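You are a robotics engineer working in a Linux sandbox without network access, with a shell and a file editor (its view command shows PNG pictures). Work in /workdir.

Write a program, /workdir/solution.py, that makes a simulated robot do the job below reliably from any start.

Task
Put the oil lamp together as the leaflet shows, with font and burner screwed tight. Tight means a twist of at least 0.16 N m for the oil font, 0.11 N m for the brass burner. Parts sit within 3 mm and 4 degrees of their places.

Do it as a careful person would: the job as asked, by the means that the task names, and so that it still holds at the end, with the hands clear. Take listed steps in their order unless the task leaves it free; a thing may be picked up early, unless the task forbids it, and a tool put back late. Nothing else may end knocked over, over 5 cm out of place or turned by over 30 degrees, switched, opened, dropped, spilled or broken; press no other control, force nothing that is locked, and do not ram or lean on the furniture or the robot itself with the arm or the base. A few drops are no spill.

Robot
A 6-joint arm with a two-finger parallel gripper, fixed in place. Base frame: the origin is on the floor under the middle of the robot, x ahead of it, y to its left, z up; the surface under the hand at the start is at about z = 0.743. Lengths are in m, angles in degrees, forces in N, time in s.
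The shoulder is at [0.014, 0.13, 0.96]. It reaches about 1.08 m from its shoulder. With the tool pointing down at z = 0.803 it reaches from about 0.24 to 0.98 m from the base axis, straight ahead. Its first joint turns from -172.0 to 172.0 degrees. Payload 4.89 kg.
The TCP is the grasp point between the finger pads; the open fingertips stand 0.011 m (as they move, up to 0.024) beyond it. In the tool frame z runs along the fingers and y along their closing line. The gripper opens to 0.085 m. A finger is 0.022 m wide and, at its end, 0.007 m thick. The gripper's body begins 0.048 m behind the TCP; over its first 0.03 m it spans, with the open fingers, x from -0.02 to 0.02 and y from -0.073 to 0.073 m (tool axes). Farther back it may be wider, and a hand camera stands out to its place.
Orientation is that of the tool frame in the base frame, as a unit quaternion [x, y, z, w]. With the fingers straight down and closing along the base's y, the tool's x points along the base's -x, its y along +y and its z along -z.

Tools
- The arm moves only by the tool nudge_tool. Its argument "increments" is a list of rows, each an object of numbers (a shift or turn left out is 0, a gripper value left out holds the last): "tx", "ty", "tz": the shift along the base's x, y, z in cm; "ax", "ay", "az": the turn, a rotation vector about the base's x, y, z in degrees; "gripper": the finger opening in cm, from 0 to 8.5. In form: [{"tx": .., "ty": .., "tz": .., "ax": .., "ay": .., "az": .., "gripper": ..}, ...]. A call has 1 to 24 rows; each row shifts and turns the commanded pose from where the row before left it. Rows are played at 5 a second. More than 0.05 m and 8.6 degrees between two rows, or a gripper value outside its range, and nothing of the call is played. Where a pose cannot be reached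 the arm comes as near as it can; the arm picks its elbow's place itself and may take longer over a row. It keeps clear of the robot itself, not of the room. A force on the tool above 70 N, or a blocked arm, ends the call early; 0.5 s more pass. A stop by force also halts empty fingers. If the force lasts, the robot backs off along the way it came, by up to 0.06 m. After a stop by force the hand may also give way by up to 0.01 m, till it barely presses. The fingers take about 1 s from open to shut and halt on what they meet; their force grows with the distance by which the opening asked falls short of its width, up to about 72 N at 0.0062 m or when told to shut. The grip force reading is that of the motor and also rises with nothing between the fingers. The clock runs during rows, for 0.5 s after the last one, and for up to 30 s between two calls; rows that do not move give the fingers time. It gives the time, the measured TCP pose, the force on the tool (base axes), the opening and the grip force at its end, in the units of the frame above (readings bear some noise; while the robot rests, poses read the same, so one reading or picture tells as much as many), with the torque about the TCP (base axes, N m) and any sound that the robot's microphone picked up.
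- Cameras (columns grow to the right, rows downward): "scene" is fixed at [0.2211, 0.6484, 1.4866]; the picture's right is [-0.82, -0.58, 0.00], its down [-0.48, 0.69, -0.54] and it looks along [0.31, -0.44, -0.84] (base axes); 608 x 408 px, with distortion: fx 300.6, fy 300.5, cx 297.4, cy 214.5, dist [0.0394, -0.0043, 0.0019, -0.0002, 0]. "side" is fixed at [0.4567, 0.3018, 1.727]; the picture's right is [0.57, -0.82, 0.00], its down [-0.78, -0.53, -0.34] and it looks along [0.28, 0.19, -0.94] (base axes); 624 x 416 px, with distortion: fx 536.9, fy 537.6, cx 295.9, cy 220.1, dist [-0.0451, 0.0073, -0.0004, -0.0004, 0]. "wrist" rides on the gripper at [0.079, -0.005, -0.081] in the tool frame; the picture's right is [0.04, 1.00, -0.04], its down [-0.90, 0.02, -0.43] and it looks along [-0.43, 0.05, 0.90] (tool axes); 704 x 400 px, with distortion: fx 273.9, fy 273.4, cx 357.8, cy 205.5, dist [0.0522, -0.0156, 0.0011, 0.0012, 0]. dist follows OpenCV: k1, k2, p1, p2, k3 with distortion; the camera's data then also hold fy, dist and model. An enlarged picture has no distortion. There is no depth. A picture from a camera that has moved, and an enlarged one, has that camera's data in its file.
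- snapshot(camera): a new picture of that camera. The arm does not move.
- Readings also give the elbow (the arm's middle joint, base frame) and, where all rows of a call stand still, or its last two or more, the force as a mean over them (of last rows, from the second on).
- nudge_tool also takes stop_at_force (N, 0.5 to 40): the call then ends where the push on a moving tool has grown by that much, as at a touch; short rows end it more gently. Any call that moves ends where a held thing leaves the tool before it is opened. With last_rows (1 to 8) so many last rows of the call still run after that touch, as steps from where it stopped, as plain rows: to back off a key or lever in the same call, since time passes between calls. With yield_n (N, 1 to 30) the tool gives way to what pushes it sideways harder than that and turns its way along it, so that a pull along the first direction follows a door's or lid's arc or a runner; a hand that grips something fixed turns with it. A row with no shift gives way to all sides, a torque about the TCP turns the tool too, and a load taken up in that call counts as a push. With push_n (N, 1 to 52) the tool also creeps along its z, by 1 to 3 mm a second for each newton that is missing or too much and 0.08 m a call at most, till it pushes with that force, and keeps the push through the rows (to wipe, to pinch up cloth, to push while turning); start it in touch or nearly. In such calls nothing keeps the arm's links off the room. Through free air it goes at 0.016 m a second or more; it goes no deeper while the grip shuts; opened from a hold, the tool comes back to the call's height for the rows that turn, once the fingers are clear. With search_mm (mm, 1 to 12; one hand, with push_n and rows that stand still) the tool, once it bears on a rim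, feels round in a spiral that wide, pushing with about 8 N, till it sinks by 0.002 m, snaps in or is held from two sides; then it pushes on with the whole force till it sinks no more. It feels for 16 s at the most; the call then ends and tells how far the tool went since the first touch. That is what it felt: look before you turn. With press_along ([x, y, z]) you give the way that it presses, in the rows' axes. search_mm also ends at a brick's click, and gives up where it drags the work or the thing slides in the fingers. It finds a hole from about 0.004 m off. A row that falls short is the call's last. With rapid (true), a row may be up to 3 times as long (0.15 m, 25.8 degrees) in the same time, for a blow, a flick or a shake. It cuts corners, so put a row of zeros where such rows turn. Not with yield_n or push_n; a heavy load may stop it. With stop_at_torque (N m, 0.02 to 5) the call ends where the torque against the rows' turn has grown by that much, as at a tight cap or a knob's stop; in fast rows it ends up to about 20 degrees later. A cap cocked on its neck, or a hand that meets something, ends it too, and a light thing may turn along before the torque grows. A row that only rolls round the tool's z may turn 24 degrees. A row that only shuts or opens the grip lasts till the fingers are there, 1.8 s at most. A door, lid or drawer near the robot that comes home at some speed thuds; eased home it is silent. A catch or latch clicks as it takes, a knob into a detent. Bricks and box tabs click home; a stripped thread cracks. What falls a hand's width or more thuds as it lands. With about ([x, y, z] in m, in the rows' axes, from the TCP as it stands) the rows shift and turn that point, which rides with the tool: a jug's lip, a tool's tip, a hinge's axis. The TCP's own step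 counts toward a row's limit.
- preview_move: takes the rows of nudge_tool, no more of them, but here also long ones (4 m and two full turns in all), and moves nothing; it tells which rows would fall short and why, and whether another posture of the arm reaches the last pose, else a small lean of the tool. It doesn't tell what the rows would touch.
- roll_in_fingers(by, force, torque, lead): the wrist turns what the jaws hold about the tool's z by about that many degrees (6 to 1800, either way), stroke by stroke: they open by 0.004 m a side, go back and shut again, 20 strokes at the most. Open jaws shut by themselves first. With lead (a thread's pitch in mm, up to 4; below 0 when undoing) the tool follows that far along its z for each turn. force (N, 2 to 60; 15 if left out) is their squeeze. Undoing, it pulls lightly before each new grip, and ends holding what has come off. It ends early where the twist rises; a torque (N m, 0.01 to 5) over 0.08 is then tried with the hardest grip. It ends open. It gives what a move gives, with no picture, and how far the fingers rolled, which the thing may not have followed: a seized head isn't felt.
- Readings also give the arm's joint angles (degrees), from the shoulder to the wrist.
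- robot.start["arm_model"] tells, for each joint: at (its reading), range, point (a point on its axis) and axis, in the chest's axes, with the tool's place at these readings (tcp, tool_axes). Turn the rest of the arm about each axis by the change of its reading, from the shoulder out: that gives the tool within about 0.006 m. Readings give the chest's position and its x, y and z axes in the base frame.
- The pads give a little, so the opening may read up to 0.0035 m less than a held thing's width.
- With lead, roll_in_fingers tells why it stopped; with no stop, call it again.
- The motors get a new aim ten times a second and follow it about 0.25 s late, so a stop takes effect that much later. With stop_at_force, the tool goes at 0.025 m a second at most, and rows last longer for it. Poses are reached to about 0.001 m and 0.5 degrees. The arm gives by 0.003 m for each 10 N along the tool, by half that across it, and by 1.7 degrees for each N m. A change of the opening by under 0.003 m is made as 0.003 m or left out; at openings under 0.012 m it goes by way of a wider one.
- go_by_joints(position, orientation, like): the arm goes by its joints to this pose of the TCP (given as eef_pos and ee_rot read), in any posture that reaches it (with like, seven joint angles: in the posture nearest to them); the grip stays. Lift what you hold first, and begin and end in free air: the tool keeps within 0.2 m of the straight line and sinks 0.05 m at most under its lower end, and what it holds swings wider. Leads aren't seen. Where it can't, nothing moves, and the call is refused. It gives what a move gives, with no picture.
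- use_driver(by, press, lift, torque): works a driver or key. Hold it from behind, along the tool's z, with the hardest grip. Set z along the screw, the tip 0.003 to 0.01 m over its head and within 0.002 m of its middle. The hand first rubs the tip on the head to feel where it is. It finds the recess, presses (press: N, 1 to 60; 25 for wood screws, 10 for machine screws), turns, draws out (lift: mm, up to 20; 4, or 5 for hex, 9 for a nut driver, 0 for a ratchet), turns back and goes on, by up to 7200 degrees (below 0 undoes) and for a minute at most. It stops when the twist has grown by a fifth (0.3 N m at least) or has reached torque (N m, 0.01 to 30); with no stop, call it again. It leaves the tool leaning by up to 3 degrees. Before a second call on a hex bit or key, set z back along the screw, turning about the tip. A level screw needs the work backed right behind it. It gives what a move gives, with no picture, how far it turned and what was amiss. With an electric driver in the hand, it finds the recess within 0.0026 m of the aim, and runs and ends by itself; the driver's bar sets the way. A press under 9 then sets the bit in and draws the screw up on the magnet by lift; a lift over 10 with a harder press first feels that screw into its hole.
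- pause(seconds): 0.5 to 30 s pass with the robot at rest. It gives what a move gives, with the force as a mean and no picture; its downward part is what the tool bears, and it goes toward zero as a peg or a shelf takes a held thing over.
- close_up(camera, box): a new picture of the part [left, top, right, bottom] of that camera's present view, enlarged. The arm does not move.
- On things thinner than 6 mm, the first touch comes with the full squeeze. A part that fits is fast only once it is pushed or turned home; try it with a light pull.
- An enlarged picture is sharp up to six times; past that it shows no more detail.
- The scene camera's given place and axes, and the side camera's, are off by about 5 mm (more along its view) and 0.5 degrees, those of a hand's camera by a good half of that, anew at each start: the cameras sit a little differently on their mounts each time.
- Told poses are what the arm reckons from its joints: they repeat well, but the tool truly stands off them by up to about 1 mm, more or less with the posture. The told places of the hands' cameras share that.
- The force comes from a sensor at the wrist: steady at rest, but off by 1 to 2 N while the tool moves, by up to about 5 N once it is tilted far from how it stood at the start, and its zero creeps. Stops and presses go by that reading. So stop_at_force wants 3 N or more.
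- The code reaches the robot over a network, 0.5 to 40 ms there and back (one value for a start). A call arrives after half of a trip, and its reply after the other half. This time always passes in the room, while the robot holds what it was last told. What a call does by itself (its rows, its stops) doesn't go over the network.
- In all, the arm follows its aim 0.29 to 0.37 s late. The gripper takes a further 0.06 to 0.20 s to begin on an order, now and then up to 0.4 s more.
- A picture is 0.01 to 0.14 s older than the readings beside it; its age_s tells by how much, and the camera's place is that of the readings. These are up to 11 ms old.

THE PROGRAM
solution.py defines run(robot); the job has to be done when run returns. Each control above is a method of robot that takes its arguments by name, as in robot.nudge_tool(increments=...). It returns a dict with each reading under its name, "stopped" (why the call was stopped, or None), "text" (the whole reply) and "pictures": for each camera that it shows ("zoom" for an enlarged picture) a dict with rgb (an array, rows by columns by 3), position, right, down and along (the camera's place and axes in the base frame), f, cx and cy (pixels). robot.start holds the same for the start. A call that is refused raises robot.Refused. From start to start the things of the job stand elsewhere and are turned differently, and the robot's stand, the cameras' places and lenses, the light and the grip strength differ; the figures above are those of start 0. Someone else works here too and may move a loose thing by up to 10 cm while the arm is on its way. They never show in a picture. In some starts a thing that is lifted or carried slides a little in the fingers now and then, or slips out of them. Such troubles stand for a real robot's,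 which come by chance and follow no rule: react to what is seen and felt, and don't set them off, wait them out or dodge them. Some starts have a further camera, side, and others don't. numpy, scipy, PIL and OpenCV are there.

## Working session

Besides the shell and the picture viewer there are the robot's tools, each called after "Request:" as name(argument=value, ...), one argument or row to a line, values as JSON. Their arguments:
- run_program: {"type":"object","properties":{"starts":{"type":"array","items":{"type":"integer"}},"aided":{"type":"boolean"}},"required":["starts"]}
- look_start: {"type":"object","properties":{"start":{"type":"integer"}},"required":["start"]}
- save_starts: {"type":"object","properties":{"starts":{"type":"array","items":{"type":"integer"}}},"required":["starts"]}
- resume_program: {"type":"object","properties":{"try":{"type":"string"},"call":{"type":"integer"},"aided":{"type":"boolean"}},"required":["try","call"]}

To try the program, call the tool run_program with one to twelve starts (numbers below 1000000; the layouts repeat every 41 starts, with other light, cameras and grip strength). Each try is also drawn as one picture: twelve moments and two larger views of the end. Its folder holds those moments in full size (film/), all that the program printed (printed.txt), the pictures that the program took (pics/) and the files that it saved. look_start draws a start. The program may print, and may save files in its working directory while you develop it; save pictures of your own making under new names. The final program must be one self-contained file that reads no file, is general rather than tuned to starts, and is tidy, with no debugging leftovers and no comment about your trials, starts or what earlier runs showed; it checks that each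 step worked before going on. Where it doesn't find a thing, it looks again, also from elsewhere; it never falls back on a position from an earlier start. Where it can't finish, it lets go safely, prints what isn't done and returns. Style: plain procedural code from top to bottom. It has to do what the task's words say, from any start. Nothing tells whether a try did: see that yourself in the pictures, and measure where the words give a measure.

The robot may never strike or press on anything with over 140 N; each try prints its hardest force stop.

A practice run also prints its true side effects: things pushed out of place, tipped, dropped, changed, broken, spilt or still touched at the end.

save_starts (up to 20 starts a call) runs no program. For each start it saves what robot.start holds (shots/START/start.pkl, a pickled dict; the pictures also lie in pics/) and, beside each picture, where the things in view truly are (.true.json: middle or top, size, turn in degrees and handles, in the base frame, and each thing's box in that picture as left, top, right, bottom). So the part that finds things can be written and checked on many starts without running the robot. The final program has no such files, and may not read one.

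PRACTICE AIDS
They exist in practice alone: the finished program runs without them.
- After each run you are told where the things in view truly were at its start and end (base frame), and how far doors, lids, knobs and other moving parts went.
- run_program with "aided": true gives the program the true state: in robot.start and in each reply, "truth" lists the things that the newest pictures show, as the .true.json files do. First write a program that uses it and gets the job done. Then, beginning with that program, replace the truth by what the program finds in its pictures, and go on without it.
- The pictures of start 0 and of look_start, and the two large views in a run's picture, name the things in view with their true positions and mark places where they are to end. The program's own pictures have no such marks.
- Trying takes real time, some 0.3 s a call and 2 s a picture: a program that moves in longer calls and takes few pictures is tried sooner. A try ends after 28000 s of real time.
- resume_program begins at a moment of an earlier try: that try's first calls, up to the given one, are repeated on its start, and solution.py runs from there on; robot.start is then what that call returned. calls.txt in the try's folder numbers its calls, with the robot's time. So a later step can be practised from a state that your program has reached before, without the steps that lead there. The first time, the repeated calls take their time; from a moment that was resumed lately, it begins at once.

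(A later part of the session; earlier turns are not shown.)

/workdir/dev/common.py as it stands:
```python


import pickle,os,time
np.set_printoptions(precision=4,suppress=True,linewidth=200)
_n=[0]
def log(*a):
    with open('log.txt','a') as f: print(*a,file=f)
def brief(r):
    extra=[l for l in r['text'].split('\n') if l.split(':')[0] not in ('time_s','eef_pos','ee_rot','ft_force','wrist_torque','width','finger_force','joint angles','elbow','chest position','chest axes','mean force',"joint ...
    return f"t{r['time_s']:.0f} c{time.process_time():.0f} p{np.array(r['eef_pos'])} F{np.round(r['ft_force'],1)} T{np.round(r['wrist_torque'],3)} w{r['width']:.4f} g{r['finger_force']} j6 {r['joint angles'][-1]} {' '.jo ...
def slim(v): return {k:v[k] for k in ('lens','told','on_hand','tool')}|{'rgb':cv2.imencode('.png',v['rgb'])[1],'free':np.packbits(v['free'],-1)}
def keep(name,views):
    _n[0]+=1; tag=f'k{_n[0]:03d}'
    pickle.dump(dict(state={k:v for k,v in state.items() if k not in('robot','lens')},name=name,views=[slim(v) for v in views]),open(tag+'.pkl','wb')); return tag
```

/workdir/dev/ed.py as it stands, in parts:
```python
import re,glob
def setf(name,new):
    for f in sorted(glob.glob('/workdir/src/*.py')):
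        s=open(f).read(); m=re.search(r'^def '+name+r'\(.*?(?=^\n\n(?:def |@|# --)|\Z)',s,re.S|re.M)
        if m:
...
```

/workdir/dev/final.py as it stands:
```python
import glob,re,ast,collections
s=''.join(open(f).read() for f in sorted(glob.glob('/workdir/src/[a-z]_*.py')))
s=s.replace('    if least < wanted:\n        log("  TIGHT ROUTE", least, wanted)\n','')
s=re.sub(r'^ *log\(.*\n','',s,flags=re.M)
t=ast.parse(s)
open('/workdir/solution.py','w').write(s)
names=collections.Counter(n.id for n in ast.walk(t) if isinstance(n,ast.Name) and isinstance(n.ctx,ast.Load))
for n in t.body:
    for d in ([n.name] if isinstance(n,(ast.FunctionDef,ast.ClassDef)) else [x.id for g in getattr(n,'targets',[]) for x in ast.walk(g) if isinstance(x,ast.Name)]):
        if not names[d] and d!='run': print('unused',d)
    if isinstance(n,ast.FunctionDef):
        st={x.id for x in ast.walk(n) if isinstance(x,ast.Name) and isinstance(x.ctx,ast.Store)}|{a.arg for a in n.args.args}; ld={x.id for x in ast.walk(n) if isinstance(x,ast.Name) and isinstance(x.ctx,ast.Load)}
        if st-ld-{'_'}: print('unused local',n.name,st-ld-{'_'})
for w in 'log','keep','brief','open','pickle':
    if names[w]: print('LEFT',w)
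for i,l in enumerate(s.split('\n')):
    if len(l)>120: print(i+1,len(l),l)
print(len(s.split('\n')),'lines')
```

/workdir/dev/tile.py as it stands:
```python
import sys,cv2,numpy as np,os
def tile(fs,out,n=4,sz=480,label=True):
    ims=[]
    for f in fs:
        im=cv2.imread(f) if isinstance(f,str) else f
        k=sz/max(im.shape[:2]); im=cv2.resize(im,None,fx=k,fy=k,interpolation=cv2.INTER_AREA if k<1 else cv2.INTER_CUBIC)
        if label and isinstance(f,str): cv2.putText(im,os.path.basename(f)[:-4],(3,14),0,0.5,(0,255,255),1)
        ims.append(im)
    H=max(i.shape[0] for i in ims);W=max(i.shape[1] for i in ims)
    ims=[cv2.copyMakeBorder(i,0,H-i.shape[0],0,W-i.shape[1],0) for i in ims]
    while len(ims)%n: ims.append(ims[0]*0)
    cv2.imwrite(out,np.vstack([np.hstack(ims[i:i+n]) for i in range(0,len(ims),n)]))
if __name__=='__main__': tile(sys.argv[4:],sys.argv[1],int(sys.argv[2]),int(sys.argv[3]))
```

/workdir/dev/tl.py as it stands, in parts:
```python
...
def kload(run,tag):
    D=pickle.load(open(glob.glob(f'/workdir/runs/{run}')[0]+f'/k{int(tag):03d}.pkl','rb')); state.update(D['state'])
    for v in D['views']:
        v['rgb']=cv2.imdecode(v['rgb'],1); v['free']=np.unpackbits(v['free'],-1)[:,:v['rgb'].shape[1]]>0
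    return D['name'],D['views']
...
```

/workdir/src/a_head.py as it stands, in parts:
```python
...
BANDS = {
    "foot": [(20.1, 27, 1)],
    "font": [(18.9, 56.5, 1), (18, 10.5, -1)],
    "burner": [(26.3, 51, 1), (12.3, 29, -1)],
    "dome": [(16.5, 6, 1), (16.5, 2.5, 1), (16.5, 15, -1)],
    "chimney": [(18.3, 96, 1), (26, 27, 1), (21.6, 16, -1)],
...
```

```bash
cd /workdir && sed -n 900,1345p solution.py
```

```text
                break
            if misfit < 0.2 and np.linalg.norm(board[:3, 3] - place) < 0.1:
                return board
            place = board[:3, 3]
    raise Mishap("the parts board is nowhere to be seen")


def survey():
    """Pictures of the board and the table round it from six places, which are other ones each time."""
    centre, views = state["board"][:3, 3], []
    ahead = bearing(centre) + (0, 8, -8, 20, -20)[state["surveys"] % 5]
    state["surveys"] += 1
    cameras = [(-0.36, 0.05, 0.5, 0, 65), (-0.17, 0.2, 0.4, -20, 64), (-0.04, 0.1, 0.38, 0, 61),
               (-0.04, -0.12, 0.38, 0, 61), (-0.17, -0.22, 0.4, 20, 64), (-0.3, -0.12, 0.44, 0, 69)]
    for *place, azimuth, elevation in cameras:
        tool = within_reach(viewpoint(apply(frame(centre, UP, heading(ahead)), place), 0, ahead + azimuth, elevation))
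        travel(tool if clearance(tool, 0.085) > 0.02 else within_reach(shifted(tool, UP * 0.07)))
        if state["width"] < 0.08:
            grip(0.085)
        views.append(snapshot())
    return views


def close_ups(name, directions, nearest=0.21):
    """Close-ups of a thing from about these azimuths and elevations, with the hand over all loose parts."""
    point, views = middle(name, state["things"][name]), []
    options = sorted(itertools.product(np.arange(nearest, 0.52, 0.03), (0, -8, 8, -16, -24), (0, -70, 70, -140, 140)),
                     key=lambda option: option[0] / 0.05 + abs(option[1]) / 8 + abs(option[2]) / 50)
    for azimuth, elevation in directions:
        for distance, steeper, spin in options:
            tool = viewpoint(point, distance, bearing(point - state["shoulder"]) + azimuth, elevation + steeper, spin)
            height = apply(tool, hand_points(round(state["width"] / MM)))[:, 2].min() - state["board"][2, 3]
            if height > OVER_LOOSE_PARTS and clearance(tool, state["width"]) > 0.04 and route(tool):
                travel(tool)
                views.append(close_up(point[None], extent(name)[1] * MM + 0.01))
                break
    return views


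def calibrate():
    """Find the parts' size and the error of the wrist camera's mount from near and far close-ups all round the foot."""
    views = close_ups("foot", [(-100, 64), (0, 64), (100, 64)])
    views += close_ups("foot", [(70, 65), (0, 45), (-50, 60)], 0.42)
    before = state["scale"], state["mount_error"]
    foot, share = fit("foot", state["things"]["foot"], views, (8, 6, *FINE_REACHES), calibrate=True)
    if share < LEAST_SHARE["foot"]:
        state["scale"], state["mount_error"] = before
        return False
    state["calibrated"] = True
    grip(0.05)
    for roll in 120, 0, -120:
        tool = tool_pose(on_axis(foot, 115), -UP, roll)
        if clearance(tool, state["width"]) > 0.02:
            travel(tool)
            views.append(close_up(part_points("foot", foot), 0.008))
    state["things"]["foot"] = fit("foot", foot, views, FINE_REACHES[2:], calibrate=True)[0]
    return True


def locate(name):
    """Measure a part's pose from three close-ups. Tells whether it is about where it was thought to be."""
    views = close_ups(name, [(-45, 60), (0, 78), (45, 48)])
    pose, share = best_fit(name, state["things"][name], views)
    if share > LEAST_SHARE[name]:
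        state["things"][name] = pose
    return share > LEAST_SHARE[name]


def find(name, views):
    """Search the pictures for a part, and check the likely places from close by, last of all its place on the lamp."""
    on_lamp = [seat_of(name)] if name in SEATS and SEATS[name][0] in state["things"] else []
    for pose in itertools.chain(search(name, views), on_lamp):
        state["things"][name] = pose
        if locate(name) if state["calibrated"] else calibrate():
            return
        del state["things"][name]


def measure_room(views, scales):
    measure_board(views, scales)
    state["leaflet"] = find_leaflet(views)
    state["things"].update(find_rests(views))


def find_missing():
    """Look over the table for all parts whose place is not known. The foot comes first, as the gauge for the camera."""
    views = survey()
    if not state["calibrated"]:
        measure_room(views, np.arange(0.88, 1.08, 0.004))
        find("foot", views)
        if "foot" not in state["things"]:
            raise Mishap("the foot is nowhere to be seen")
    measure_room(views, [state["scale"]])
    for name in RESTING_TILTS:
        if name not in state["things"]:
            find(name, views)


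def glance(name, guess):
    """A part's pose from one close-up where the hand is, or None if it is not near the guess."""
    view = close_up(part_points(name, guess), 0.01)
    pose, share = best_fit(name, guess, [view], stiffness=0.3, margin=0.08)
    return pose if share > 0.75 * LEAST_SHARE[name] else None


# ---------------------------------------------------------------- choosing grasps

def holds(name):
    """Ways to hold a part, as (cost, the part's pose in the tool frame, width, opening on the way there)."""
    grasps = []
    if name == "shade":
        for flip, pitch in itertools.product((90, -90), (0, -20, 20, -40, 40)):
            pad = motion(np.array([45.9, 0, 70.5]) * MM * state["scale"], (0, 206, 0))
            grasps.append((abs(pitch) / 20 - 3, pad @ motion(turn=(0, 0, flip)) @ motion(turn=(0, pitch, 0)), 0.004))
    for (rank, (radius, edge, side)), pitch in itertools.product(enumerate(BANDS[name]), range(-180, 180, 10)):
        sine, cosine = np.sin(np.radians(pitch)), np.cos(np.radians(pitch))
        height = edge * MM * state["scale"] + side * HALF_PAD * (abs(sine) + abs(cosine))
        # The pads stay a little short on the dome, which is so slim that they would reach past it to the table.
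        pad = motion((0.004 * sine * (name == "dome"), 0, height), (0, 180 + pitch, 0))
        if name != "dome" or rank > 0 or abs(pitch) <= 10:
            grasps.append((rank + abs(pitch) / 50, pad, 2 * radius * MM * state["scale"]))
    found = []
    for cost, pad, width in grasps:
        in_hand = motion((0, 0, fingertip(width) - HALF_PAD)) @ inverse(pad)
        if min(part_distance(name, in_hand, hand_points(round(width / MM) + gap)).min() for gap in (5, 16)) > 0.0003:
            found += [(cost, in_hand, width, width + 0.016), (cost + 0.5, in_hand, width, width + 0.008)]
    return found


def best_tool(name, pose, in_hand, width, opening, rise):
    """The best tool pose, with its cost, to take or leave a part at this pose and to raise it from there."""
    best = np.inf, None
    for turn in range(0, 360, 10):
        tool = pose @ motion(turn=(0, 0, turn)) @ inverse(in_hand)
        lean = angle(tool[:3, 2], -UP)
        cost = (lean / 70) ** 2 + abs(roll_of(tool)) / 400 - 0.3 * tool[:2, 2] @ unit(tool[:2, 3])
        if lean < 105 and cost < best[0] and clearance(tool, width, name) > 0:
            way = [tool @ motion((0, 0, -back)) for back in np.linspace(0, STAND_OFF, 5)]
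            way += [shifted(tool, UP * rise * share) for share in (0.3, 0.6, 1)]
            room = min(clearance(step, opening, name) for step in way)
            cost += max(0, 0.008 - room) / 0.008
            if room > 0.0015 and cost < best[0]:
                best = cost, tool
    return best


def picks(name, pose):
    """All ways to take a part that lies at this pose, as (cost, tool pose, hold), best first."""
    found = []
    for cost, *hold in holds(name):
        more, tool = best_tool(name, pose, *hold, LIFT)
        if tool is not None:
            found.append((cost + more, tool, hold))
    return sorted(found, key=lambda pick: pick[0])


def best_pick(name, choices, target, rise):
    """Of these ways to take a part, the best with which it can also be set down at the target, or None."""
    best = np.inf, None
    for cost, tool, (in_hand, width, opening) in choices:
        if cost - 0.3 < best[0]:
            cost += best_tool(name, target, in_hand, width, width + RELEASE, rise)[0]
            if cost < best[0]:
                best = cost, (tool, width, opening)
    return best[1]


def board_spots(name):
    """Places on the board where a part has room to stand, the roomiest and handiest first."""
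    spots = plane_grid(state["board"], (-0.12, 0.12), (-0.24, 0.24), 0.01).reshape(-1, 3)
    radius = max(SECTIONS[name])[0] * MM * state["scale"]
    column = spots + UP * np.arange(0.005, 0.12, 0.01)[:, None, None]
    room = np.min([part_distance(*thing, column).min(0) for thing in other_things(name)], 0) - radius
    inside = -off_board(spots) - radius
    merit = np.minimum(room, 0.04) + np.minimum(inside, 0.02) - 0.2 * abs(how_far_out(spots) - 0.62)
    return [spots[i] for i in np.argsort(-merit) if min(room[i], inside[i]) > 0.005]


def stopovers(name):
    """Poses just over the board from which a part can be lowered and left for a while, the safest first."""
    spots = []
    for spot in board_spots(name):
        if len(spots) < 5 and all(np.linalg.norm(spot - other) > 0.05 for other in spots):
            spots.append(spot)
    for lean, spot in itertools.product(RESTING_TILTS[name], spots):
        for azimuth in (135, 225, 180, 45, 315, 90, 270) if lean % 180 else (0,):
            pose = resting_pose(name, spot + UP * HOVER, lean, bearing(spot) + azimuth)
            points = part_points(name, pose)
            room = min(part_distance(*thing, points).min() for thing in other_things(name))
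            if room > 0.005 and off_board(points).max() < 0:
                yield pose


def best_stopover(name, choices, target, rise):
    """The first stopover of the shortest chain of grasps that leads to the target, and how to take the part there."""
    def works(hold, pose, height=LIFT):
        return best_tool(name, pose, *hold[1:], height)[1] is not None

    onward = [hold for hold in holds(name) if choices and works(hold, target, rise)]
    for _ in range(MOST_STOPOVERS):
        leading = []
        for stopover in stopovers(name):
            if any(works(hold, shifted(stopover, -UP * (HOVER + MM))) for hold in onward):
                pick = best_pick(name, choices, stopover, LIFT)
                if pick:
                    return stopover, pick
                leading.append(stopover)
        onward = [hold for hold in holds(name) if any(works(hold, stopover) for stopover in leading)]
    raise Mishap(f"the hand cannot get at the {name}")


def good_lamp_site(foot):
    """Whether the foot stands level where the hand can turn freely over it, with room for the font."""
    tools = [tool_pose(on_axis(foot, height), -UP, roll) for height in (118, 150, 215) for roll in range(-160, 161, 80)]
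    return (tilt(foot) < 1.5 and all(clearance(tool, 0.055, "foot", 0.02) > 0.005 for tool in tools)
            and free_space(part_points("font", frame(on_axis(foot, SEATS["font"][1]))), "foot").min() > 0.005)


# ---------------------------------------------------------------- handling parts

def take(name, tool, width, opening):
    """Pick a part up with the tool at this pose, if a last look shows that it has stayed where it was."""
    grip(opening)
    travel(tool @ motion((0, 0, -STAND_OFF)))
    pose = glance(name, state["things"][name])
    if pose is None or apart(name, pose, state["things"][name]) > 0.003:
        raise Mishap(f"the {name} is not where it was")
    if slide(tool, 0.005, stop_at_force=8):
        raise Mishap(f"the hand touched something on its way to the {name}")
    settle(tool)
    grip(0)
    if not max(width - 0.006, SHUT) < state["width"] < width + 0.004:
        raise Mishap(f"the fingers did not close on the {name} as planned")
    state["held"] = {name: inverse(state["tool"]) @ state["things"].pop(name)}
    slide(shifted(state["tool"], UP * LIFT), 0.008)


def check_hold(name):
    """Measure how the part lies in the fingers now."""
    pose = glance(name, state["tool"] @ state["held"][name])
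    if pose is None:
        raise Mishap(f"the {name} has shifted in the fingers")
    state["held"][name] = inverse(state["tool"]) @ pose


def holding_at(name, target):
    """The tool pose, nearest to the present one, at which the held part is at the target."""
    now = state["tool"] @ state["held"][name]
    return frame(target[:3, 3], target[:3, 2], now[:3, 0]) @ inverse(state["held"][name])


def let_go(name):
    """Open the fingers a little and draw them back."""
    state["things"][name] = state["tool"] @ state["held"].pop(name)
    grip(state["width"] + RELEASE)
    slide(state["tool"] @ motion((0, 0, -STAND_OFF)), 0.008)


def set_down(name, target, rise, slack):
    """Bring the held part over the target by rise, lower it till it touches down within slack of there, and let go."""
    def miss():
        return (state["tool"] @ state["held"][name] - target)[:3, 3]

    def lower_to(height, step):
        return slide(holding_at(name, shifted(target, UP * height)), step, 0, stop_at_force=5)

    check_hold(name)
    tool = best_tool(name, target, state["held"][name], state["width"], state["width"] + RELEASE, rise)[1]
    if tool is None:
        raise Mishap(f"the {name} cannot be set down as it is held")
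    travel(shifted(tool, UP * rise))
    for _ in range(5):
        check_hold(name)
        settle(holding_at(name, shifted(target, UP * miss()[2])))
        if not (lower_to(min(miss()[2], 0.012), 0.005) or lower_to(-0.016, 0.0012)):
            raise Mishap(f"there is nothing under the {name}")
        if miss()[2] > slack:
            check_hold(name)
        if miss()[2] > slack and np.hypot(*miss()[:2]) < 0.002:
            nudge([{}] * 5, push_n=6, search_mm=3, press_along=[0, 0, -1])
        if miss()[2] <= slack:
            if name == "dome":
                slide(shifted(state["tool"], UP * 0.001))
            return let_go(name)
        slide(shifted(state["tool"], UP * 0.005))
    raise Mishap(f"the {name} does not go down to its place")


def move_part(name, target, rise):
    """Take a part to the target. Where no one grasp does that, set it down handier first and take it anew."""
    for _ in range(MOST_STOPOVERS + 1):
        choices = picks(name, state["things"][name])
        pick = best_pick(name, choices, target, rise)
        if pick:
            take(name, *pick)
            return set_down(name, target, rise, SHORTFALL)
        stopover, pick = best_stopover(name, choices, target, rise)
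        take(name, *pick)
        set_down(name, stopover, LIFT, 2 * SHORTFALL)
        if not locate(name):
            raise Mishap(f"the {name} did not stay where it was set down")
    raise Mishap(f"no grasp takes the {name} to its place")


def screw_tight(name):
    """Turn a part that sits on its thread, stroke by stroke, till the wrist feels the twist that makes it tight."""
    radius, edge, _ = BANDS[name][0]
    width = 2 * radius * MM * state["scale"]
    start = tool_pose(on_axis(state["things"][name], edge + 0.5) + UP * fingertip(width), -UP, -160)
    grip(width + 0.014)
    travel(shifted(start, UP * STAND_OFF))
    if slide(start, 0.005, stop_at_force=8):
        raise Mishap(f"the hand touched something on its way to the {name}")
    snug = tight = False
    for _ in range(8):
        grip(0)
        if snug:
            # The push grows with each small turn, so that the foot does not turn along on the felt.
            tight = any(nudge([{"az": -1.5}, {}, {}], push_n=4 + 0.3 * step)["wrist_torque"][2] > TIGHT_TWIST
                        for step in range(60))
        snug = not tight and nudge([{"az": -12.5}] * 24, push_n=4, stop_at_torque=0.1)["stopped"]
        grip(width + 0.014)
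        if tight:
            return slide(shifted(state["tool"], UP * STAND_OFF))
        nudge([{"tz": 0.3}] + [{"az": (roll_of(state["tool"]) + 160) / 16}] * 16 + [{}])
        settle(start)
    raise Mishap(f"the {name} does not come tight")


# ---------------------------------------------------------------- the job

def over_seat(name):
    """How far a part is over or under its seat, in mm; infinite if it is aside of it or crooked."""
    pose = state["things"][name]
    *aside, height = to_part(seat_of(name), middle(name, pose)) - UP * extent(name)[0]
    return abs(height) if np.hypot(*aside) < 2.8 and tilt(pose) < 3.5 else np.inf


def site_foot():
    """Leave the foot where it is if the lamp can be built there, else set it at the nearest place where it can."""
    foot = state["things"]["foot"]
    if not good_lamp_site(foot):
        spots = sorted(board_spots("foot"), key=lambda spot: np.linalg.norm(spot - foot[:3, 3]))
        site = next((spot for spot in spots if good_lamp_site(frame(spot + heading(bearing(spot)) * 0.005))), None)
        if site is None:
            raise Mishap("there is no free place to build the lamp")
        move_part("foot", frame(site), LIFT)
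        if not (locate("foot") and good_lamp_site(state["things"]["foot"])):
            raise Mishap("the foot does not stand well")


def add_part(name):
    """Put a part on the lamp, screw it tight if it has a thread, and check that it sits right."""
    base, seat, release, entry = SEATS[name]
    things, size = state["things"], MM * state["scale"]
    if over_seat(name) > (ON_THREAD if name in SCREWED else SEATED):
        move_part(name, shifted(seat_of(name), UP * (release - seat) * size), (entry - release) * size + 0.014)
        if name == "dome":
            things[name] = seat_of(name)
        if not locate(name) or over_seat(name) > ON_THREAD:
            raise Mishap(f"the {name} did not stay on the {base}")
    if name in SCREWED:
        screw_tight(name)
        before = things[name]
        if not locate(name):
            raise Mishap(f"the {name} is not to be seen on the {base}")
        for lower in state["done"]:
            things[lower] = shifted(things[lower], (things[name] - before)[:3, 3] * [1, 1, 0])
    if over_seat(name) > SEATED:
        raise Mishap(f"the {name} does not sit right on the {base}")


def free_hand():
    """Set down on the board whatever is still held, open the fingers and draw the hand back."""
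    nudge([{}] * 5)
    for name in list(state["held"]):
        if state["width"] > SHUT:
            set_aside(name)
        else:
            del state["held"][name]
    grip(state["width"] + RELEASE)
    if clearance(state["tool"], state["width"], spare=0) < 0.015:
        slide(within_reach(state["tool"] @ motion((0, 0, -STAND_OFF))), 0.008)


def set_aside(name):
    """Lower the held part at a free place, or else where it is, till it touches down, and let go."""
    for stopover in stopovers(name):
        tool = best_tool(name, stopover, state["held"][name], state["width"], state["width"] + RELEASE, LIFT)[1]
        if tool is not None and route(shifted(tool, UP * LIFT)):
            travel(shifted(tool, UP * LIFT))
            break
    slide(shifted(state["tool"], UP * (state["board"][2, 3] - state["tool"][2, 3])), 0.003, 0, stop_at_force=5)
    let_go(name)


def take_stock():
    """After a mishap, look again at the top of the lamp and at every loose part, and forget what is gone."""
    things, done = state["things"], state["done"]
    while done and not (locate(done[-1]) and (done[-1] not in SEATS or over_seat(done[-1]) < SEATED)):
        done.pop()
    for name in ORDER[len(done):]:
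        if name in things and not locate(name):
            del things[name]


def build_lamp(pictures):
    if "board" not in state:
        state["board"] = find_board(pictures)
        # Till the leaflet is seen, it counts as a wall all along the back of the board.
        state["leaflet"] = state["board"] @ motion((0.17, 0, -BOARD_THICKNESS)), 0.6
    else:
        free_hand()
        take_stock()
    if any(name not in state["things"] for name in ORDER):
        find_missing()
    for name in ORDER[len(state["done"]):]:
        if name not in state["things"]:
            raise Mishap(f"the {name} is nowhere to be seen")
        if name == "foot":
            site_foot()
        else:
            add_part(name)
        state["done"].append(name)


def run(robot):
    state.clear()
    state.update(robot=robot, scale=1.0, mount_error=np.zeros(6), calibrated=False, things={}, held={}, done=[],
                 surveys=0)
    read_arm(robot.start)
    for _ in range(ATTEMPTS):
        try:
            build_lamp(robot.start["pictures"])
            print("The lamp is put together.")
            return
        except (Mishap, robot.Refused) as mishap:
            print(f"Stopped, since {mishap}")
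    with contextlib.suppress(Mishap, robot.Refused):
        if "board" in state:
            free_hand()
    print("Not done:", ", ".join(ORDER[len(state["done"]):]))
```

```bash
cd /workdir && cat /tmp/d.py; cat dev/tl.py; cat dev/sum.py; cat dev/mk.sh
```

```text
exec(open('/workdir/dev/tl.py').read())
kload('022_start3083',14); T=state['things']; name='burner'; state['width']=.07
vs=[pview('021_start3083',n) for n in (473,475,477)]
g=resting_pose(name,np.array([1.003,.494,state['board'][2,3]-.008]),55,25)
T[name],s=best_fit(name,g,vs); p=T[name]; print(s,middle(name,p),tilt(p),bearing(p[:3,2])-bearing(middle(name,p)-state['shoulder']),how_far_out(middle(name,p)),state['board'][2,3]-.008,part_points(name,p)[:,2].min())
print({k:round(state[k],3) for k in ('upper','fore','aside','link','hand')})
H=[h for h in holds(name) if h[3]-h[2]>.01]
for c,h,w,o in H:
    best=(-9,)
    for turn in range(0,360,10):
        tool=p@motion(turn=(0,0,turn))@inverse(h)
        if angle(tool[:3,2],-UP)>105: continue
        best=max(best,(round(clearance(tool,w,name,0),4),round(clearance(tool,w,name),4),round(angle(tool[:3,2],-UP))))
    print(round(w*1e3),round(np.degrees(np.arctan2(h[0,2],-h[2,2]))),*best,end=' | ')
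ch=picks(name,p); print(len(ch))
base, seat, release, entry = SEATS[name]; size=MM*state['scale']
target=shifted(seat_of(name),UP*(release-seat)*size); rise=(entry - release) * size + 0.014
for _ in range(4):
    ch=picks(name,T[name]); pick=best_pick(name,ch,target,rise)
    if pick: print('direct'); break
    st,pick=best_stopover(name,ch,target,rise); print('stage',tilt(st),pick[1:],angle(pick[0][:3,2],-T[name][:3,2])); T[name]=shifted(st,-UP*HOVER)
import glob,pickle,sys,time,os
sys.path.insert(0,'/workdir/dev')
exec(''.join(open(f).read() for f in sorted(glob.glob('/workdir/src/[a-z]_*.py'))))
from tile import tile
np.set_printoptions(precision=4,suppress=True,linewidth=200)
def draw(view,items,spacing=1.5):
    im=view['rgb'][:,:,::-1].copy(); im[~view['free']]=im[~view['free']]//2+np.array([60,0,0],'u1')
    for n,p in items:
        for u in seen_outline(n,p,view,spacing,[o for o in items if o[0]!=n])[1]: cv2.circle(im,(int(u[0]*16),int(u[1]*16)),14,(255,0,255),-1,cv2.LINE_AA,4)
    return im
def load(d):
    D=pickle.load(open(d+'/data.pkl','rb')); state.update(D['state']); return D
def log(*a): print(*a)
def keep(*a): return ''
def kload(run,tag):
    D=pickle.load(open(glob.glob(f'/workdir/runs/{run}')[0]+f'/k{int(tag):03d}.pkl','rb')); state.update(D['state'])
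    for v in D['views']:
        v['rgb']=cv2.imdecode(v['rgb'],1); v['free']=np.unpackbits(v['free'],-1)[:,:v['rgb'].shape[1]]>0
    return D['name'],D['views']
def surveys(pat='01[56]_start*'):
    """(run, views, state after the search) for each survey"""
    for d in sorted(glob.glob('/workdir/runs/'+pat)):
        L=open(d+'/log.txt').read().split('\n'); r=os.path.basename(d); n=0
        for i,l in enumerate(L):
            if l.startswith('survey') and n<3:
                n+=1
                nxt=[m for m in L[i:] if m.startswith(('plan','MISHAP'))]
                if not nxt: continue
                views=kload(r,l.split()[-1][1:])[1]; kload(r,nxt[0].split()[-1][1:])
                yield r+':'+l.split()[-1],views
import json
def pview(run,n):
    f=glob.glob(f'/workdir/runs/{run}/pics/{n:03d}_*.png')[0]; J=json.load(open(f[:-3]+'json')); J['rgb']=cv2.imread(f)[:,:,::-1]
    state['tool']=camera_pose(J)@inverse(state['mount']); return make_view(J)
import sys,glob,re
for d in sorted(glob.glob(f'/workdir/runs/{sys.argv[1]}_start*'),key=lambda d:int(d.split('start')[1])):
    L=open(d+'/log.txt').read().split('\n'); sh={}; gl={}; o=[]
    for l in L:
        w=l.split()
        if l.startswith('locate'): sh.setdefault(w[1],[]).append(float(w[2]))
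        if l.startswith('glance'): gl.setdefault(w[1],[]).append((float(w[2]),float(w[4])))
        if l.startswith('down'): o.append(f"{w[1][:2]}{float(w[3])*1e3:.1f}")
        if l.startswith('stage'): o.append('STAGE')
        if l.startswith('MISHAP'): o.append('M!')
        if 'TIGHT' in l: o.append('TR%.0f/%.0f'%(float(w[2])*1e3,float(w[3])*1e3))
        if 'reach' in l: o.append('REACH')
        if re.search('thud|crack|click|sound|heard',l): o.append('SOUND')
    print(d.split('start')[1],' '.join(o),'| loc',*[f"{min(v)*100:.0f}" for n,v in sh.items()],'| gl',*[f"{min(a for a,b in v)*100:.0f}/{max(b for a,b in v)*1e3:.1f}" for n,v in gl.items()])
cd /workdir && cat src/[a-z]_*.py dev/common.py > solution.py && python3 -c "import solution"
```

```bash
cd /workdir && cp -r src src_bak022 && cat > /tmp/d2.py <<'E'
src=open('/tmp/d.py').read().replace("kload('022_start3083',14);","BANDS['burner'].append((33.2,38,1)); BANDS['burner'].append((33.2,50,-1)); kload('022_start3083',14);")
exec(src)
E
time python3 /tmp/d2.py; ls runs | tail -15; cat runs/021_start3083/printed.txt | head -30
```

```text
0.5887330563891717 [1.0008 0.4953 0.764 ] 56.745816713663444 20.116596511694755 1.0632607201621584 0.742 0.7439331858425133
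{'upper': np.float64(0.425), 'fore': np.float64(0.392), 'aside': np.float64(0.134), 'link': np.float64(0.1), 'hand': np.float64(0.242)}
50 -100 -1.0 -1.0 101 | 50 -90 -1.0 -1.0 104 | 50 -80 -1.0 -1.0 104 | 50 -70 -1.0 -1.0 104 | 50 -60 -1.0 -1.0 105 | 50 -50 -1.0 -1.0 104 | 50 -40 -1.0 -1.0 97 | 50 -30 -1.0 -1.0 87 | 50 -20 -1.0 -1.0 77 | 50 -10 -1.0 -1.0 67 | 50 0 -1.0 -1.0 57 | 50 10 -1.0 -1.0 67 | 50 20 -1.0 -1.0 77 | 50 30 -1.0 -1.0 87 | 50 40 -1.0 -1.0 97 | 50 50 -1.0 -1.0 104 | 50 60 -1.0 -1.0 105 | 50 70 -1.0 -1.0 104 | 50 80 -1.0 -1.0 104 | 50 90 -1.0 -1.0 104 | 50 100 -1.0 -1.0 101 | 23 180 -9 | 23 -170 -9 | 23 -160 -1.0 -1.0 105 | 23 -150 -1.0 -1.0 104 | 23 -140 -1.0 -1.0 102 | 23 -130 -0.0741 -0.0741 73 | 23 -120 -0.0515 -0.0515 64 | 23 -110 -0.0288 -0.0288 53 | 23 -100 -0.004 -0.004 43 | 23 100 -0.0023 -0.0023 43 | 23 110 -0.0053 -0.0053 55 | 23 120 -0.0247 -0.0247 65 | 23 130 -0.0584 -0.0584 73 | 23 140 -1.0 -1.0 102 | 23 150 -1.0 -1.0 104 | 23 160 -1.0 -1.0 105 | 23 170 -9 | 0
020_start77
020_start79
020_start80
020_start81
021_start1025
021_start2057
021_start3083
021_start4113
021_start5143
021_start6170
021_start7200
021_start8226
021_start9236
022_start3083
022_start7200
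Stopped, since the move was stopped in row 7: the held thing left the tool
Stopped, since the hand cannot get at the burner
Stopped, since the hand cannot get at the burner
Stopped, since the hand cannot get at the burner
Stopped, since the hand cannot get at the burner
Stopped, since the hand cannot get at the burner
Stopped, since the hand cannot get at the burner
Stopped, since the hand cannot get at the burner
Stopped, since the hand cannot get at the burner
Stopped, since the hand cannot get at the burner
Not done: burner, dome, chimney, shadeTraceback (most recent call last):
  File "/tmp/d2.py", line 2, in <module>
    exec(src)
    ~~~~^^^^^
  File "<string>", line 21, in <module>
  File "<string>", line 1119, in best_stopover
Mishap: the hand cannot get at the burner

real	0m8.624s
user	0m8.679s
sys	0m0.092s
```

```bash
cd /workdir && cat > /tmp/d2.py <<'E'
import sys
src=open('/tmp/d.py').read().replace("kload('022_start3083',14);","""
import re
s=open('/workdir/src/i_plan.py').read().replace('0.004 * sine * (name == "dome")','%s * sine * (name == "dome" or (name,rank)==("burner",1))'); exec(s)
kload('022_start3083',14);"""%sys.argv[1])
exec(src)
E
for s in 0.004 0.006 0.007; do python3 /tmp/d2.py $s 2>&1 | sed 's/.*| 23 -130/23 -130/' | tail -7; done; cat dev/mc.py
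```

```text
Traceback (most recent call last):
  File "/tmp/d2.py", line 6, in <module>
    exec(src)
    ~~~~^^^^^
  File "<string>", line 24, in <module>
  File "<string>", line 106, in best_stopover
Mishap: the hand cannot get at the burner
Traceback (most recent call last):
  File "/tmp/d2.py", line 6, in <module>
    exec(src)
    ~~~~^^^^^
  File "<string>", line 24, in <module>
  File "<string>", line 106, in best_stopover
Mishap: the hand cannot get at the burner
Traceback (most recent call last):
  File "/tmp/d2.py", line 6, in <module>
    exec(src)
    ~~~~^^^^^
  File "<string>", line 24, in <module>
  File "<string>", line 106, in best_stopover
Mishap: the hand cannot get at the burner
exec(open('/workdir/dev/tl.py').read())
log=lambda *a:None
rng=np.random.default_rng(int(sys.argv[3]))
def build(upto):
    T=state['things']
    for n in ORDER[1:ORDER.index(upto)]:
        b,seat=SEATS[n][:2]; T[n]=frame(T[b][:3,3]+UP*seat*MM*state['scale'])
def sim(name,pose,pick,target,rise):
    tool,width,opening=pick; state['held']={}; state['width']=opening; state['things'][name]=pose
    state['tool']=within_reach(tool_pose(state['things']['foot'][:3,3]+UP*.3,-UP,0))
    a=route(tool@motion((0,0,-STAND_OFF)))
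    state['held']={name:inverse(tool)@state['things'].pop(name)}; state['tool']=shifted(tool,UP*LIFT); state['width']=width
    t2=best_tool(name,target,state['held'][name],width,width+RELEASE,rise)[1]
    b=t2 is not None and route(shifted(t2,UP*rise))
    state['held']={}; state['things'][name]=pose
    return 'p%.0f w%.0f l%.0f>%s%s%s'%(angle(tool[:3,2],-pose[:3,2]),width*1e3,angle(tool[:3,2],-UP),'%.0f'%angle(t2[:3,2],-UP) if t2 is not None else 'NOTOOL','' if a else ' NOROUTE1','' if b else ' NOROUTE2')
for r,views in surveys(sys.argv[1]):
    if not r.endswith('k001'): continue
    if len(state['leaflet'])==3: state['leaflet']=None,None; state['leaflet']=find_leaflet(views); state['things'].update(find_rests(views))
    if not good_lamp_site(state['things']['foot']): continue
    T0=dict(state['things'])
    for spec in sys.argv[2].split(','):
        name,lean=spec.split(':'); lean=int(lean)
        if name not in T0: continue
        state['things']=dict(T0)
        if 'burner' not in T0: state['things']['burner']=frame((9,9,9))
        build(name)
        for _ in range(200):
            p=middle(name,T0[name])+heading(rng.uniform(0,360))*rng.uniform(.03,.1); p[2]=state['board'][2,3]
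            if off_board(p)>0: p[2]-=.008
            pose=resting_pose(name,p,lean,rng.uniform(0,360))
            if free_space(part_points(name,shifted(pose,UP*.001)),name).min()>0: break
        state['things'][name]=pose
        base, seat, release, entry = SEATS[name]; size=MM*state['scale']
        target=frame(state['things'][base][:3, 3] + UP * release * size); rise=(entry - release) * size + 0.014
        t=time.time(); o=''; now=pose; choices=picks(name,pose)
        for _ in range(4):
            state['things'][name]=now; ch=picks(name,now); pick=best_pick(name,ch,target,rise)
            if pick: o+='direct '+sim(name,now,pick,target,rise); break
            try: st,pick=best_stopover(name,ch,target,rise)
            except Mishap: o+='FAIL'; break
            o+='stage %.0f '%tilt(st)+sim(name,now,pick,st,LIFT)+' ; '; now=shifted(st,-UP*.003)
        else: o+='FAIL loops'
        near=min((part_distance(*th,part_points(name,pose)).min(),th[0]) for th in other_things(name))
        print(r[4:-5],spec,'r%.2f az%.0f'%(np.linalg.norm((p-state['shoulder'])[:2]),(bearing(pose[:3,2])-bearing(p))%360),'%.3f %s'%near,len(choices),o,'%.0fs'%(time.time()-t),flush=True)
```

```bash
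cd /workdir && for s in 0.004 0.007; do python3 /tmp/d2.py $s 2>/dev/null | sed 's/.*| 23 -130/23 -130/' | tail -2; done; ls runs/021_start3083/pics | sed -n '465,480p'
```

```text
{'upper': np.float64(0.425), 'fore': np.float64(0.392), 'aside': np.float64(0.134), 'link': np.float64(0.1), 'hand': np.float64(0.242)}
23 -130 -0.0715 -0.0715 73 | 23 -120 -0.0488 -0.0488 64 | 23 -110 -0.0257 -0.0257 53 | 23 -100 -0.0009 -0.0009 43 | 23 100 -0.0009 -0.0009 43 | 23 110 -0.0022 -0.0022 55 | 23 120 -0.0219 -0.0219 65 | 23 130 -0.0559 -0.0559 73 | 23 140 -1.0 -1.0 102 | 23 150 -1.0 -1.0 104 | 23 160 -1.0 -1.0 105 | 23 170 -9 | 0
{'upper': np.float64(0.425), 'fore': np.float64(0.392), 'aside': np.float64(0.134), 'link': np.float64(0.1), 'hand': np.float64(0.242)}
23 -130 -0.0667 -1.0 73 | 23 -120 -0.0467 -0.0467 64 | 23 -110 -0.0256 -0.0256 53 | 23 -100 -0.001 -0.001 43 | 23 -90 0.0022 -1.0 36 | 23 90 0.0022 -1.0 36 | 23 100 0.0009 0.0009 45 | 23 110 -0.0002 -0.0002 55 | 23 120 -0.0197 -0.0197 65 | 23 130 -0.0539 -0.0539 73 | 23 140 -1.0 -1.0 102 | 23 150 -1.0 -1.0 104 | 23 160 -1.0 -1.0 105 | 23 170 -9 | 0
```

```bash
cd /workdir && python3 dev/final.py && python3 -c "import solution" && cp solution.py dev/final_023.py && python3 -c "
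import random
random.seed(5)
L=list(range(41)); random.shuffle(L)
S=[l+41*random.randint(300,20000) for l in L]
for i in range(0,41,9): print(S[i:i+9],L[i:i+9])
"; free -g; df -h /workdir | tail -1
```

```text
1342 lines
[235979, 400962, 433661, 279517, 736764, 287431, 256351, 276821, 527175] [24, 23, 4, 20, 35, 21, 19, 30, 38]
[413722, 41255, 497537, 569731, 235272, 208074, 366729, 99820, 458139] [32, 9, 2, 36, 14, 40, 25, 26, 5]
[417142, 799759, 16816, 812989, 466280, 101001, 428733, 489721, 423501] [8, 13, 6, 0, 28, 18, 37, 17, 12]
[658204, 436554, 260548, 658799, 647151, 248921, 88850, 356469, 43038] [31, 27, 34, 11, 7, 10, 3, 15, 29]
[492780, 555460, 36594, 749947, 575023] [1, 33, 22, 16, 39]
               total        used        free      shared  buff/cache   available
Mem:               3           0           3           0           0           3
Swap:              0           0           0
/dev/vda        252G  7.1G   75G   9% /
```

Request:
run_program(
  starts=[235979,400962,433661,279517,736764,287431,256351,276821,527175],
)

```text
start 235979: the program ran to its end; ended at 615 s after 262 calls; force stops 0; side effects: none; picture: runs/023_start235979/film.png
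truly, at the start (base frame, m): lamp foot middle [0.374, 0.588, 0.766], turned -52.0 degrees; copper flame dome middle [0.465, 0.581, 0.755], turned -82.0 degrees; glass chimney middle [0.641, 0.622, 0.803], turned 129.0 degrees; tulip shade middle [0.474, 0.746, 0.78], turned 158.0 degrees; oil font middle [0.214, 0.599, 0.769], turned -4.0 degrees; brass burner middle [0.508, 0.455, 0.773], turned 26.0 degrees
truly, at the end (base frame, m): lamp foot middle [0.374, 0.588, 0.766], turned -53.0 degrees; copper flame dome middle [0.375, 0.588, 0.866], turned -71.0 degrees; glass chimney middle [0.375, 0.588, 0.914], turned 139.0 degrees; tulip shade middle [0.374, 0.588, 0.891], turned 159.0 degrees; oil font middle [0.374, 0.588, 0.809], turned 106.0 degrees; brass burner middle [0.376, 0.591, 0.842], turned 150.0 degrees; lamp parts board middle [0.456, 0.638, 0.755], turned -37.0 degrees
The lamp is put together.

start 400962: the program ran to its end; ended at 759 s after 321 calls; force stops 0; side effects: none; picture: runs/023_start400962/film.png
truly, at the start (base frame, m): lamp foot middle [0.592, 0.474, 0.765], turned -35.0 degrees; copper flame dome middle [0.747, 0.226, 0.746], turned 102.0 degrees; glass chimney middle [0.523, 0.408, 0.804], turned 131.0 degrees; tulip shade middle [0.542, 0.711, 0.78], turned 44.0 degrees; oil font middle [0.397, 0.59, 0.775], turned 157.0 degrees; brass burner middle [0.596, 0.333, 0.773], turned 60.0 degrees; lamp parts board middle [0.616, 0.482, 0.755], turned -47.0 degrees
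truly, at the end (base frame, m): lamp foot middle [0.593, 0.473, 0.765], turned -36.0 degrees; copper flame dome middle [0.592, 0.473, 0.869], turned 152.0 degrees; glass chimney middle [0.593, 0.474, 0.919], turned 131.0 degrees; tulip shade middle [0.593, 0.473, 0.895], turned 24.0 degrees; oil font middle [0.593, 0.473, 0.81], turned 150.0 degrees; brass burner middle [0.596, 0.473, 0.844], turned 86.0 degrees; lamp parts board middle [0.616, 0.482, 0.755], turned -47.0 degrees
Stopped, since the font is not where it was
The lamp is put together.

start 433661: the program ran to its end; ended at 709 s after 306 calls; force stops 0; side effects: none; picture: runs/023_start433661/film.png
truly, at the start (base frame, m): lamp foot middle [0.452, 0.524, 0.78], turned 72.0 degrees; copper flame dome middle [0.576, 0.431, 0.765], turned -138.0 degrees; glass chimney middle [0.632, 0.564, 0.818], turned 107.0 degrees; tulip shade middle [0.361, 0.74, 0.794], turned -154.0 degrees; oil font middle [0.303, 0.619, 0.789], turned 25.0 degrees; brass burner middle [0.681, 0.399, 0.787], turned -102.0 degrees; lamp parts board middle [0.53, 0.619, 0.769], turned -30.0 degrees
truly, at the end (base frame, m): lamp foot middle [0.452, 0.524, 0.78], turned 68.0 degrees; copper flame dome middle [0.452, 0.524, 0.885], turned -139.0 degrees; glass chimney middle [0.453, 0.524, 0.935], turned 109.0 degrees; tulip shade middle [0.453, 0.524, 0.911], turned -172.0 degrees; oil font middle [0.452, 0.524, 0.825], turned 135.0 degrees; brass burner middle [0.454, 0.522, 0.859], turned 38.0 degrees; lamp parts board middle [0.53, 0.619, 0.769], turned -30.0 degrees
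Stopped, since the move was stopped in row 7: the held thing left the tool
The lamp is put together.

start 279517: the program ran to its end; ended at 697 s after 295 calls; force stops 0; side effects: none; picture: runs/023_start279517/film.png
truly, at the start (base frame, m): lamp foot middle [0.631, 0.508, 0.776], turned -68.0 degrees; copper flame dome middle [0.683, 0.246, 0.764], turned -4.0 degrees; glass chimney middle [0.927, 0.539, 0.768], turned -56.0 degrees; tulip shade middle [0.611, 0.698, 0.79], turned -84.0 degrees; oil font middle [0.504, 0.615, 0.785], turned -175.0 degrees; brass burner middle [0.515, 0.427, 0.768], turned -8.0 degrees; lamp parts board middle [0.647, 0.505, 0.765], turned -56.0 degrees
truly, at the end (base frame, m): lamp foot middle [0.632, 0.508, 0.776], turned -72.0 degrees; copper flame dome middle [0.631, 0.508, 0.879], turned 22.0 degrees; glass chimney middle [0.632, 0.507, 0.929], turned -68.0 degrees; tulip shade middle [0.632, 0.508, 0.905], turned -94.0 degrees; oil font middle [0.632, 0.508, 0.821], turned -37.0 degrees; brass burner middle [0.633, 0.51, 0.854], turned 156.0 degrees; lamp parts board middle [0.647, 0.505, 0.765], turned -56.0 degrees
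The lamp is put together.

start 736764: the program ran to its end; ended at 636 s after 263 calls; force stops 0; side effects: none; picture: runs/023_start736764/film.png
truly, at the start (base frame, m): lamp foot middle [0.525, 0.524, 0.779], turned -37.0 degrees; copper flame dome middle [0.584, 0.325, 0.764], turned 24.0 degrees; glass chimney middle [0.689, 0.446, 0.818], turned -96.0 degrees; tulip shade middle [0.495, 0.768, 0.794], turned -96.0 degrees; oil font middle [0.382, 0.627, 0.789], turned 86.0 degrees; brass burner middle [0.705, 0.352, 0.787], turned -39.0 degrees; lamp parts board middle [0.572, 0.547, 0.769], turned -48.0 degrees
truly, at the end (base frame, m): lamp foot middle [0.524, 0.525, 0.779], turned -47.0 degrees; copper flame dome middle [0.524, 0.525, 0.882], turned 33.0 degrees; glass chimney middle [0.524, 0.526, 0.932], turned -87.0 degrees; tulip shade middle [0.524, 0.526, 0.908], turned -117.0 degrees; oil font middle [0.524, 0.525, 0.824], turned 99.0 degrees; brass burner middle [0.524, 0.522, 0.858], turned -10.0 degrees; lamp parts board middle [0.572, 0.547, 0.769], turned -48.0 degrees
The lamp is put together.

start 287431: the program ran to its end; ended at 654 s after 264 calls; force stops 0; side effects: none; picture: runs/023_start287431/film.png
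truly, at the start (base frame, m): lamp foot middle [0.515, 0.497, 0.778], turned -42.0 degrees; copper flame dome middle [0.654, 0.391, 0.767], turned -97.0 degrees; glass chimney middle [0.348, 0.31, 0.77], turned -40.0 degrees; tulip shade middle [0.444, 0.612, 0.793], turned 76.0 degrees; oil font middle [0.37, 0.502, 0.788], turned 172.0 degrees; brass burner middle [0.569, 0.314, 0.786], turned 83.0 degrees; lamp parts board middle [0.532, 0.499, 0.768], turned -42.0 degrees
truly, at the end (base frame, m): lamp foot middle [0.516, 0.498, 0.778], turned -51.0 degrees; copper flame dome middle [0.516, 0.497, 0.882], turned -86.0 degrees; glass chimney middle [0.516, 0.498, 0.933], turned -149.0 degrees; tulip shade middle [0.516, 0.498, 0.909], turned 95.0 degrees; oil font middle [0.516, 0.498, 0.824], turned -120.0 degrees; brass burner middle [0.516, 0.501, 0.857], turned -176.0 degrees; lamp parts board middle [0.532, 0.499, 0.768], turned -42.0 degrees
The lamp is put together.

start 256351: the program ran to its end; ended at 589 s after 254 calls; force stops 0; side effects: none; picture: runs/023_start256351/film.png
truly, at the start (base frame, m): lamp foot middle [0.571, 0.522, 0.767], turned 113.0 degrees; copper flame dome middle [0.565, 0.407, 0.751], turned -131.0 degrees; glass chimney middle [0.714, 0.42, 0.805], turned -158.0 degrees; tulip shade middle [0.605, 0.693, 0.781], turned 39.0 degrees; oil font middle [0.488, 0.617, 0.776], turned -81.0 degrees; brass burner middle [0.664, 0.298, 0.774], turned -48.0 degrees
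truly, at the end (base frame, m): lamp foot middle [0.57, 0.522, 0.767], turned 112.0 degrees; copper flame dome middle [0.57, 0.522, 0.871], turned -113.0 degrees; glass chimney middle [0.57, 0.522, 0.921], turned -148.0 degrees; tulip shade middle [0.57, 0.522, 0.897], turned -3.0 degrees; oil font middle [0.57, 0.522, 0.812], turned 94.0 degrees; brass burner middle [0.572, 0.525, 0.846], turned 158.0 degrees; lamp parts board middle [0.661, 0.515, 0.756], turned -55.0 degrees
The lamp is put together.

start 276821: the program ran to its end; ended at 619 s after 266 calls; force stops 0; side effects: none; picture: runs/023_start276821/film.png
truly, at the start (base frame, m): lamp foot middle [0.483, 0.651, 0.771], turned 165.0 degrees; copper flame dome middle [0.501, 0.511, 0.759], turned -117.0 degrees; glass chimney middle [0.587, 0.488, 0.809], turned 110.0 degrees; tulip shade middle [0.398, 0.878, 0.785], turned 64.0 degrees; oil font middle [0.223, 0.711, 0.78], turned 72.0 degrees; brass burner middle [0.616, 0.56, 0.778], turned 137.0 degrees
truly, at the end (base frame, m): lamp foot middle [0.484, 0.653, 0.771], turned 155.0 degrees; copper flame dome middle [0.483, 0.653, 0.873], turned -107.0 degrees; glass chimney middle [0.484, 0.654, 0.922], turned 120.0 degrees; tulip shade middle [0.484, 0.654, 0.898], turned 43.0 degrees; oil font middle [0.484, 0.653, 0.815], turned -30.0 degrees; brass burner middle [0.487, 0.652, 0.848], turned 78.0 degrees; lamp parts board middle [0.465, 0.681, 0.76], turned -34.0 degrees
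truly, parts that move: brown gift box left front ear turns from 90 (shut) to 0 (open) degrees: -0 at the start, -0 to -0 on the way, -0 at the end; brown gift box front wall turns from 90 (shut) to 0 (open) degrees: 0 at the start, 0 to 0 on the way, 0 at the end; brown gift box right outer wall turns from 90 (shut) to 0 (open) degrees: -0 at the start, -0 to -0 on the way, -0 at the end; brown gift box right front ear turns from 90 (shut) to 0 (open) degrees: -0 at the start, -0 to -0 on the way, -0 at the end; brown gift box right inner wall turns from 90 (shut) to 0 (open) degrees: -0 at the start, -0 to -0 on the way, -0 at the end
The lamp is put together.

start 527175: the program ran to its end; ended at 2268 s after 908 calls; force stops 0; side effects: none; picture: runs/023_start527175/film.png
truly, at the start (base frame, m): lamp foot middle [0.765, 0.368, 0.765], turned -71.0 degrees; copper flame dome middle [0.856, 0.282, 0.754], turned -143.0 degrees; glass chimney middle [0.981, 0.347, 0.794], turned 125.0 degrees; tulip shade middle [0.693, 0.606, 0.779], turned 9.0 degrees; oil font middle [0.563, 0.533, 0.774], turned 137.0 degrees; brass burner middle [0.773, 0.183, 0.772], turned -42.0 degrees; lamp parts board middle [0.767, 0.413, 0.755], turned -57.0 degrees
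truly, at the end (base frame, m): lamp foot middle [0.778, 0.374, 0.765], turned -84.0 degrees; copper flame dome middle [0.857, 0.282, 0.754], turned -143.0 degrees; glass chimney middle [0.981, 0.347, 0.794], turned 125.0 degrees; tulip shade middle [0.694, 0.607, 0.779], turned 9.0 degrees; oil font middle [0.778, 0.374, 0.808], turned 155.0 degrees; brass burner middle [0.713, 0.412, 0.775], turned -81.0 degrees; lamp parts board middle [0.768, 0.413, 0.755], turned -57.0 degrees; oil lamp leaflet middle [0.906, 0.683, 0.869], turned -53.0 degrees
Stopped, since the move was stopped in row 10: the held thing left the tool
Stopped, since the move was stopped in row 9: the held thing left the tool
Stopped, since the move was stopped in row 6: the held thing left the tool
Stopped, since the move was stopped in row 11: the arm was blocked
Stopped, since the burner did not stay where it was set down
Stopped, since the burner is nowhere to be seen
Stopped, since the burner is nowhere to be seen
Stopped, since the burner is nowhere to be seen
Stopped, since the burner is nowhere to be seen
Stopped, since the burner is nowhere to be seen
Not done: burner, dome, chimney, shade
```

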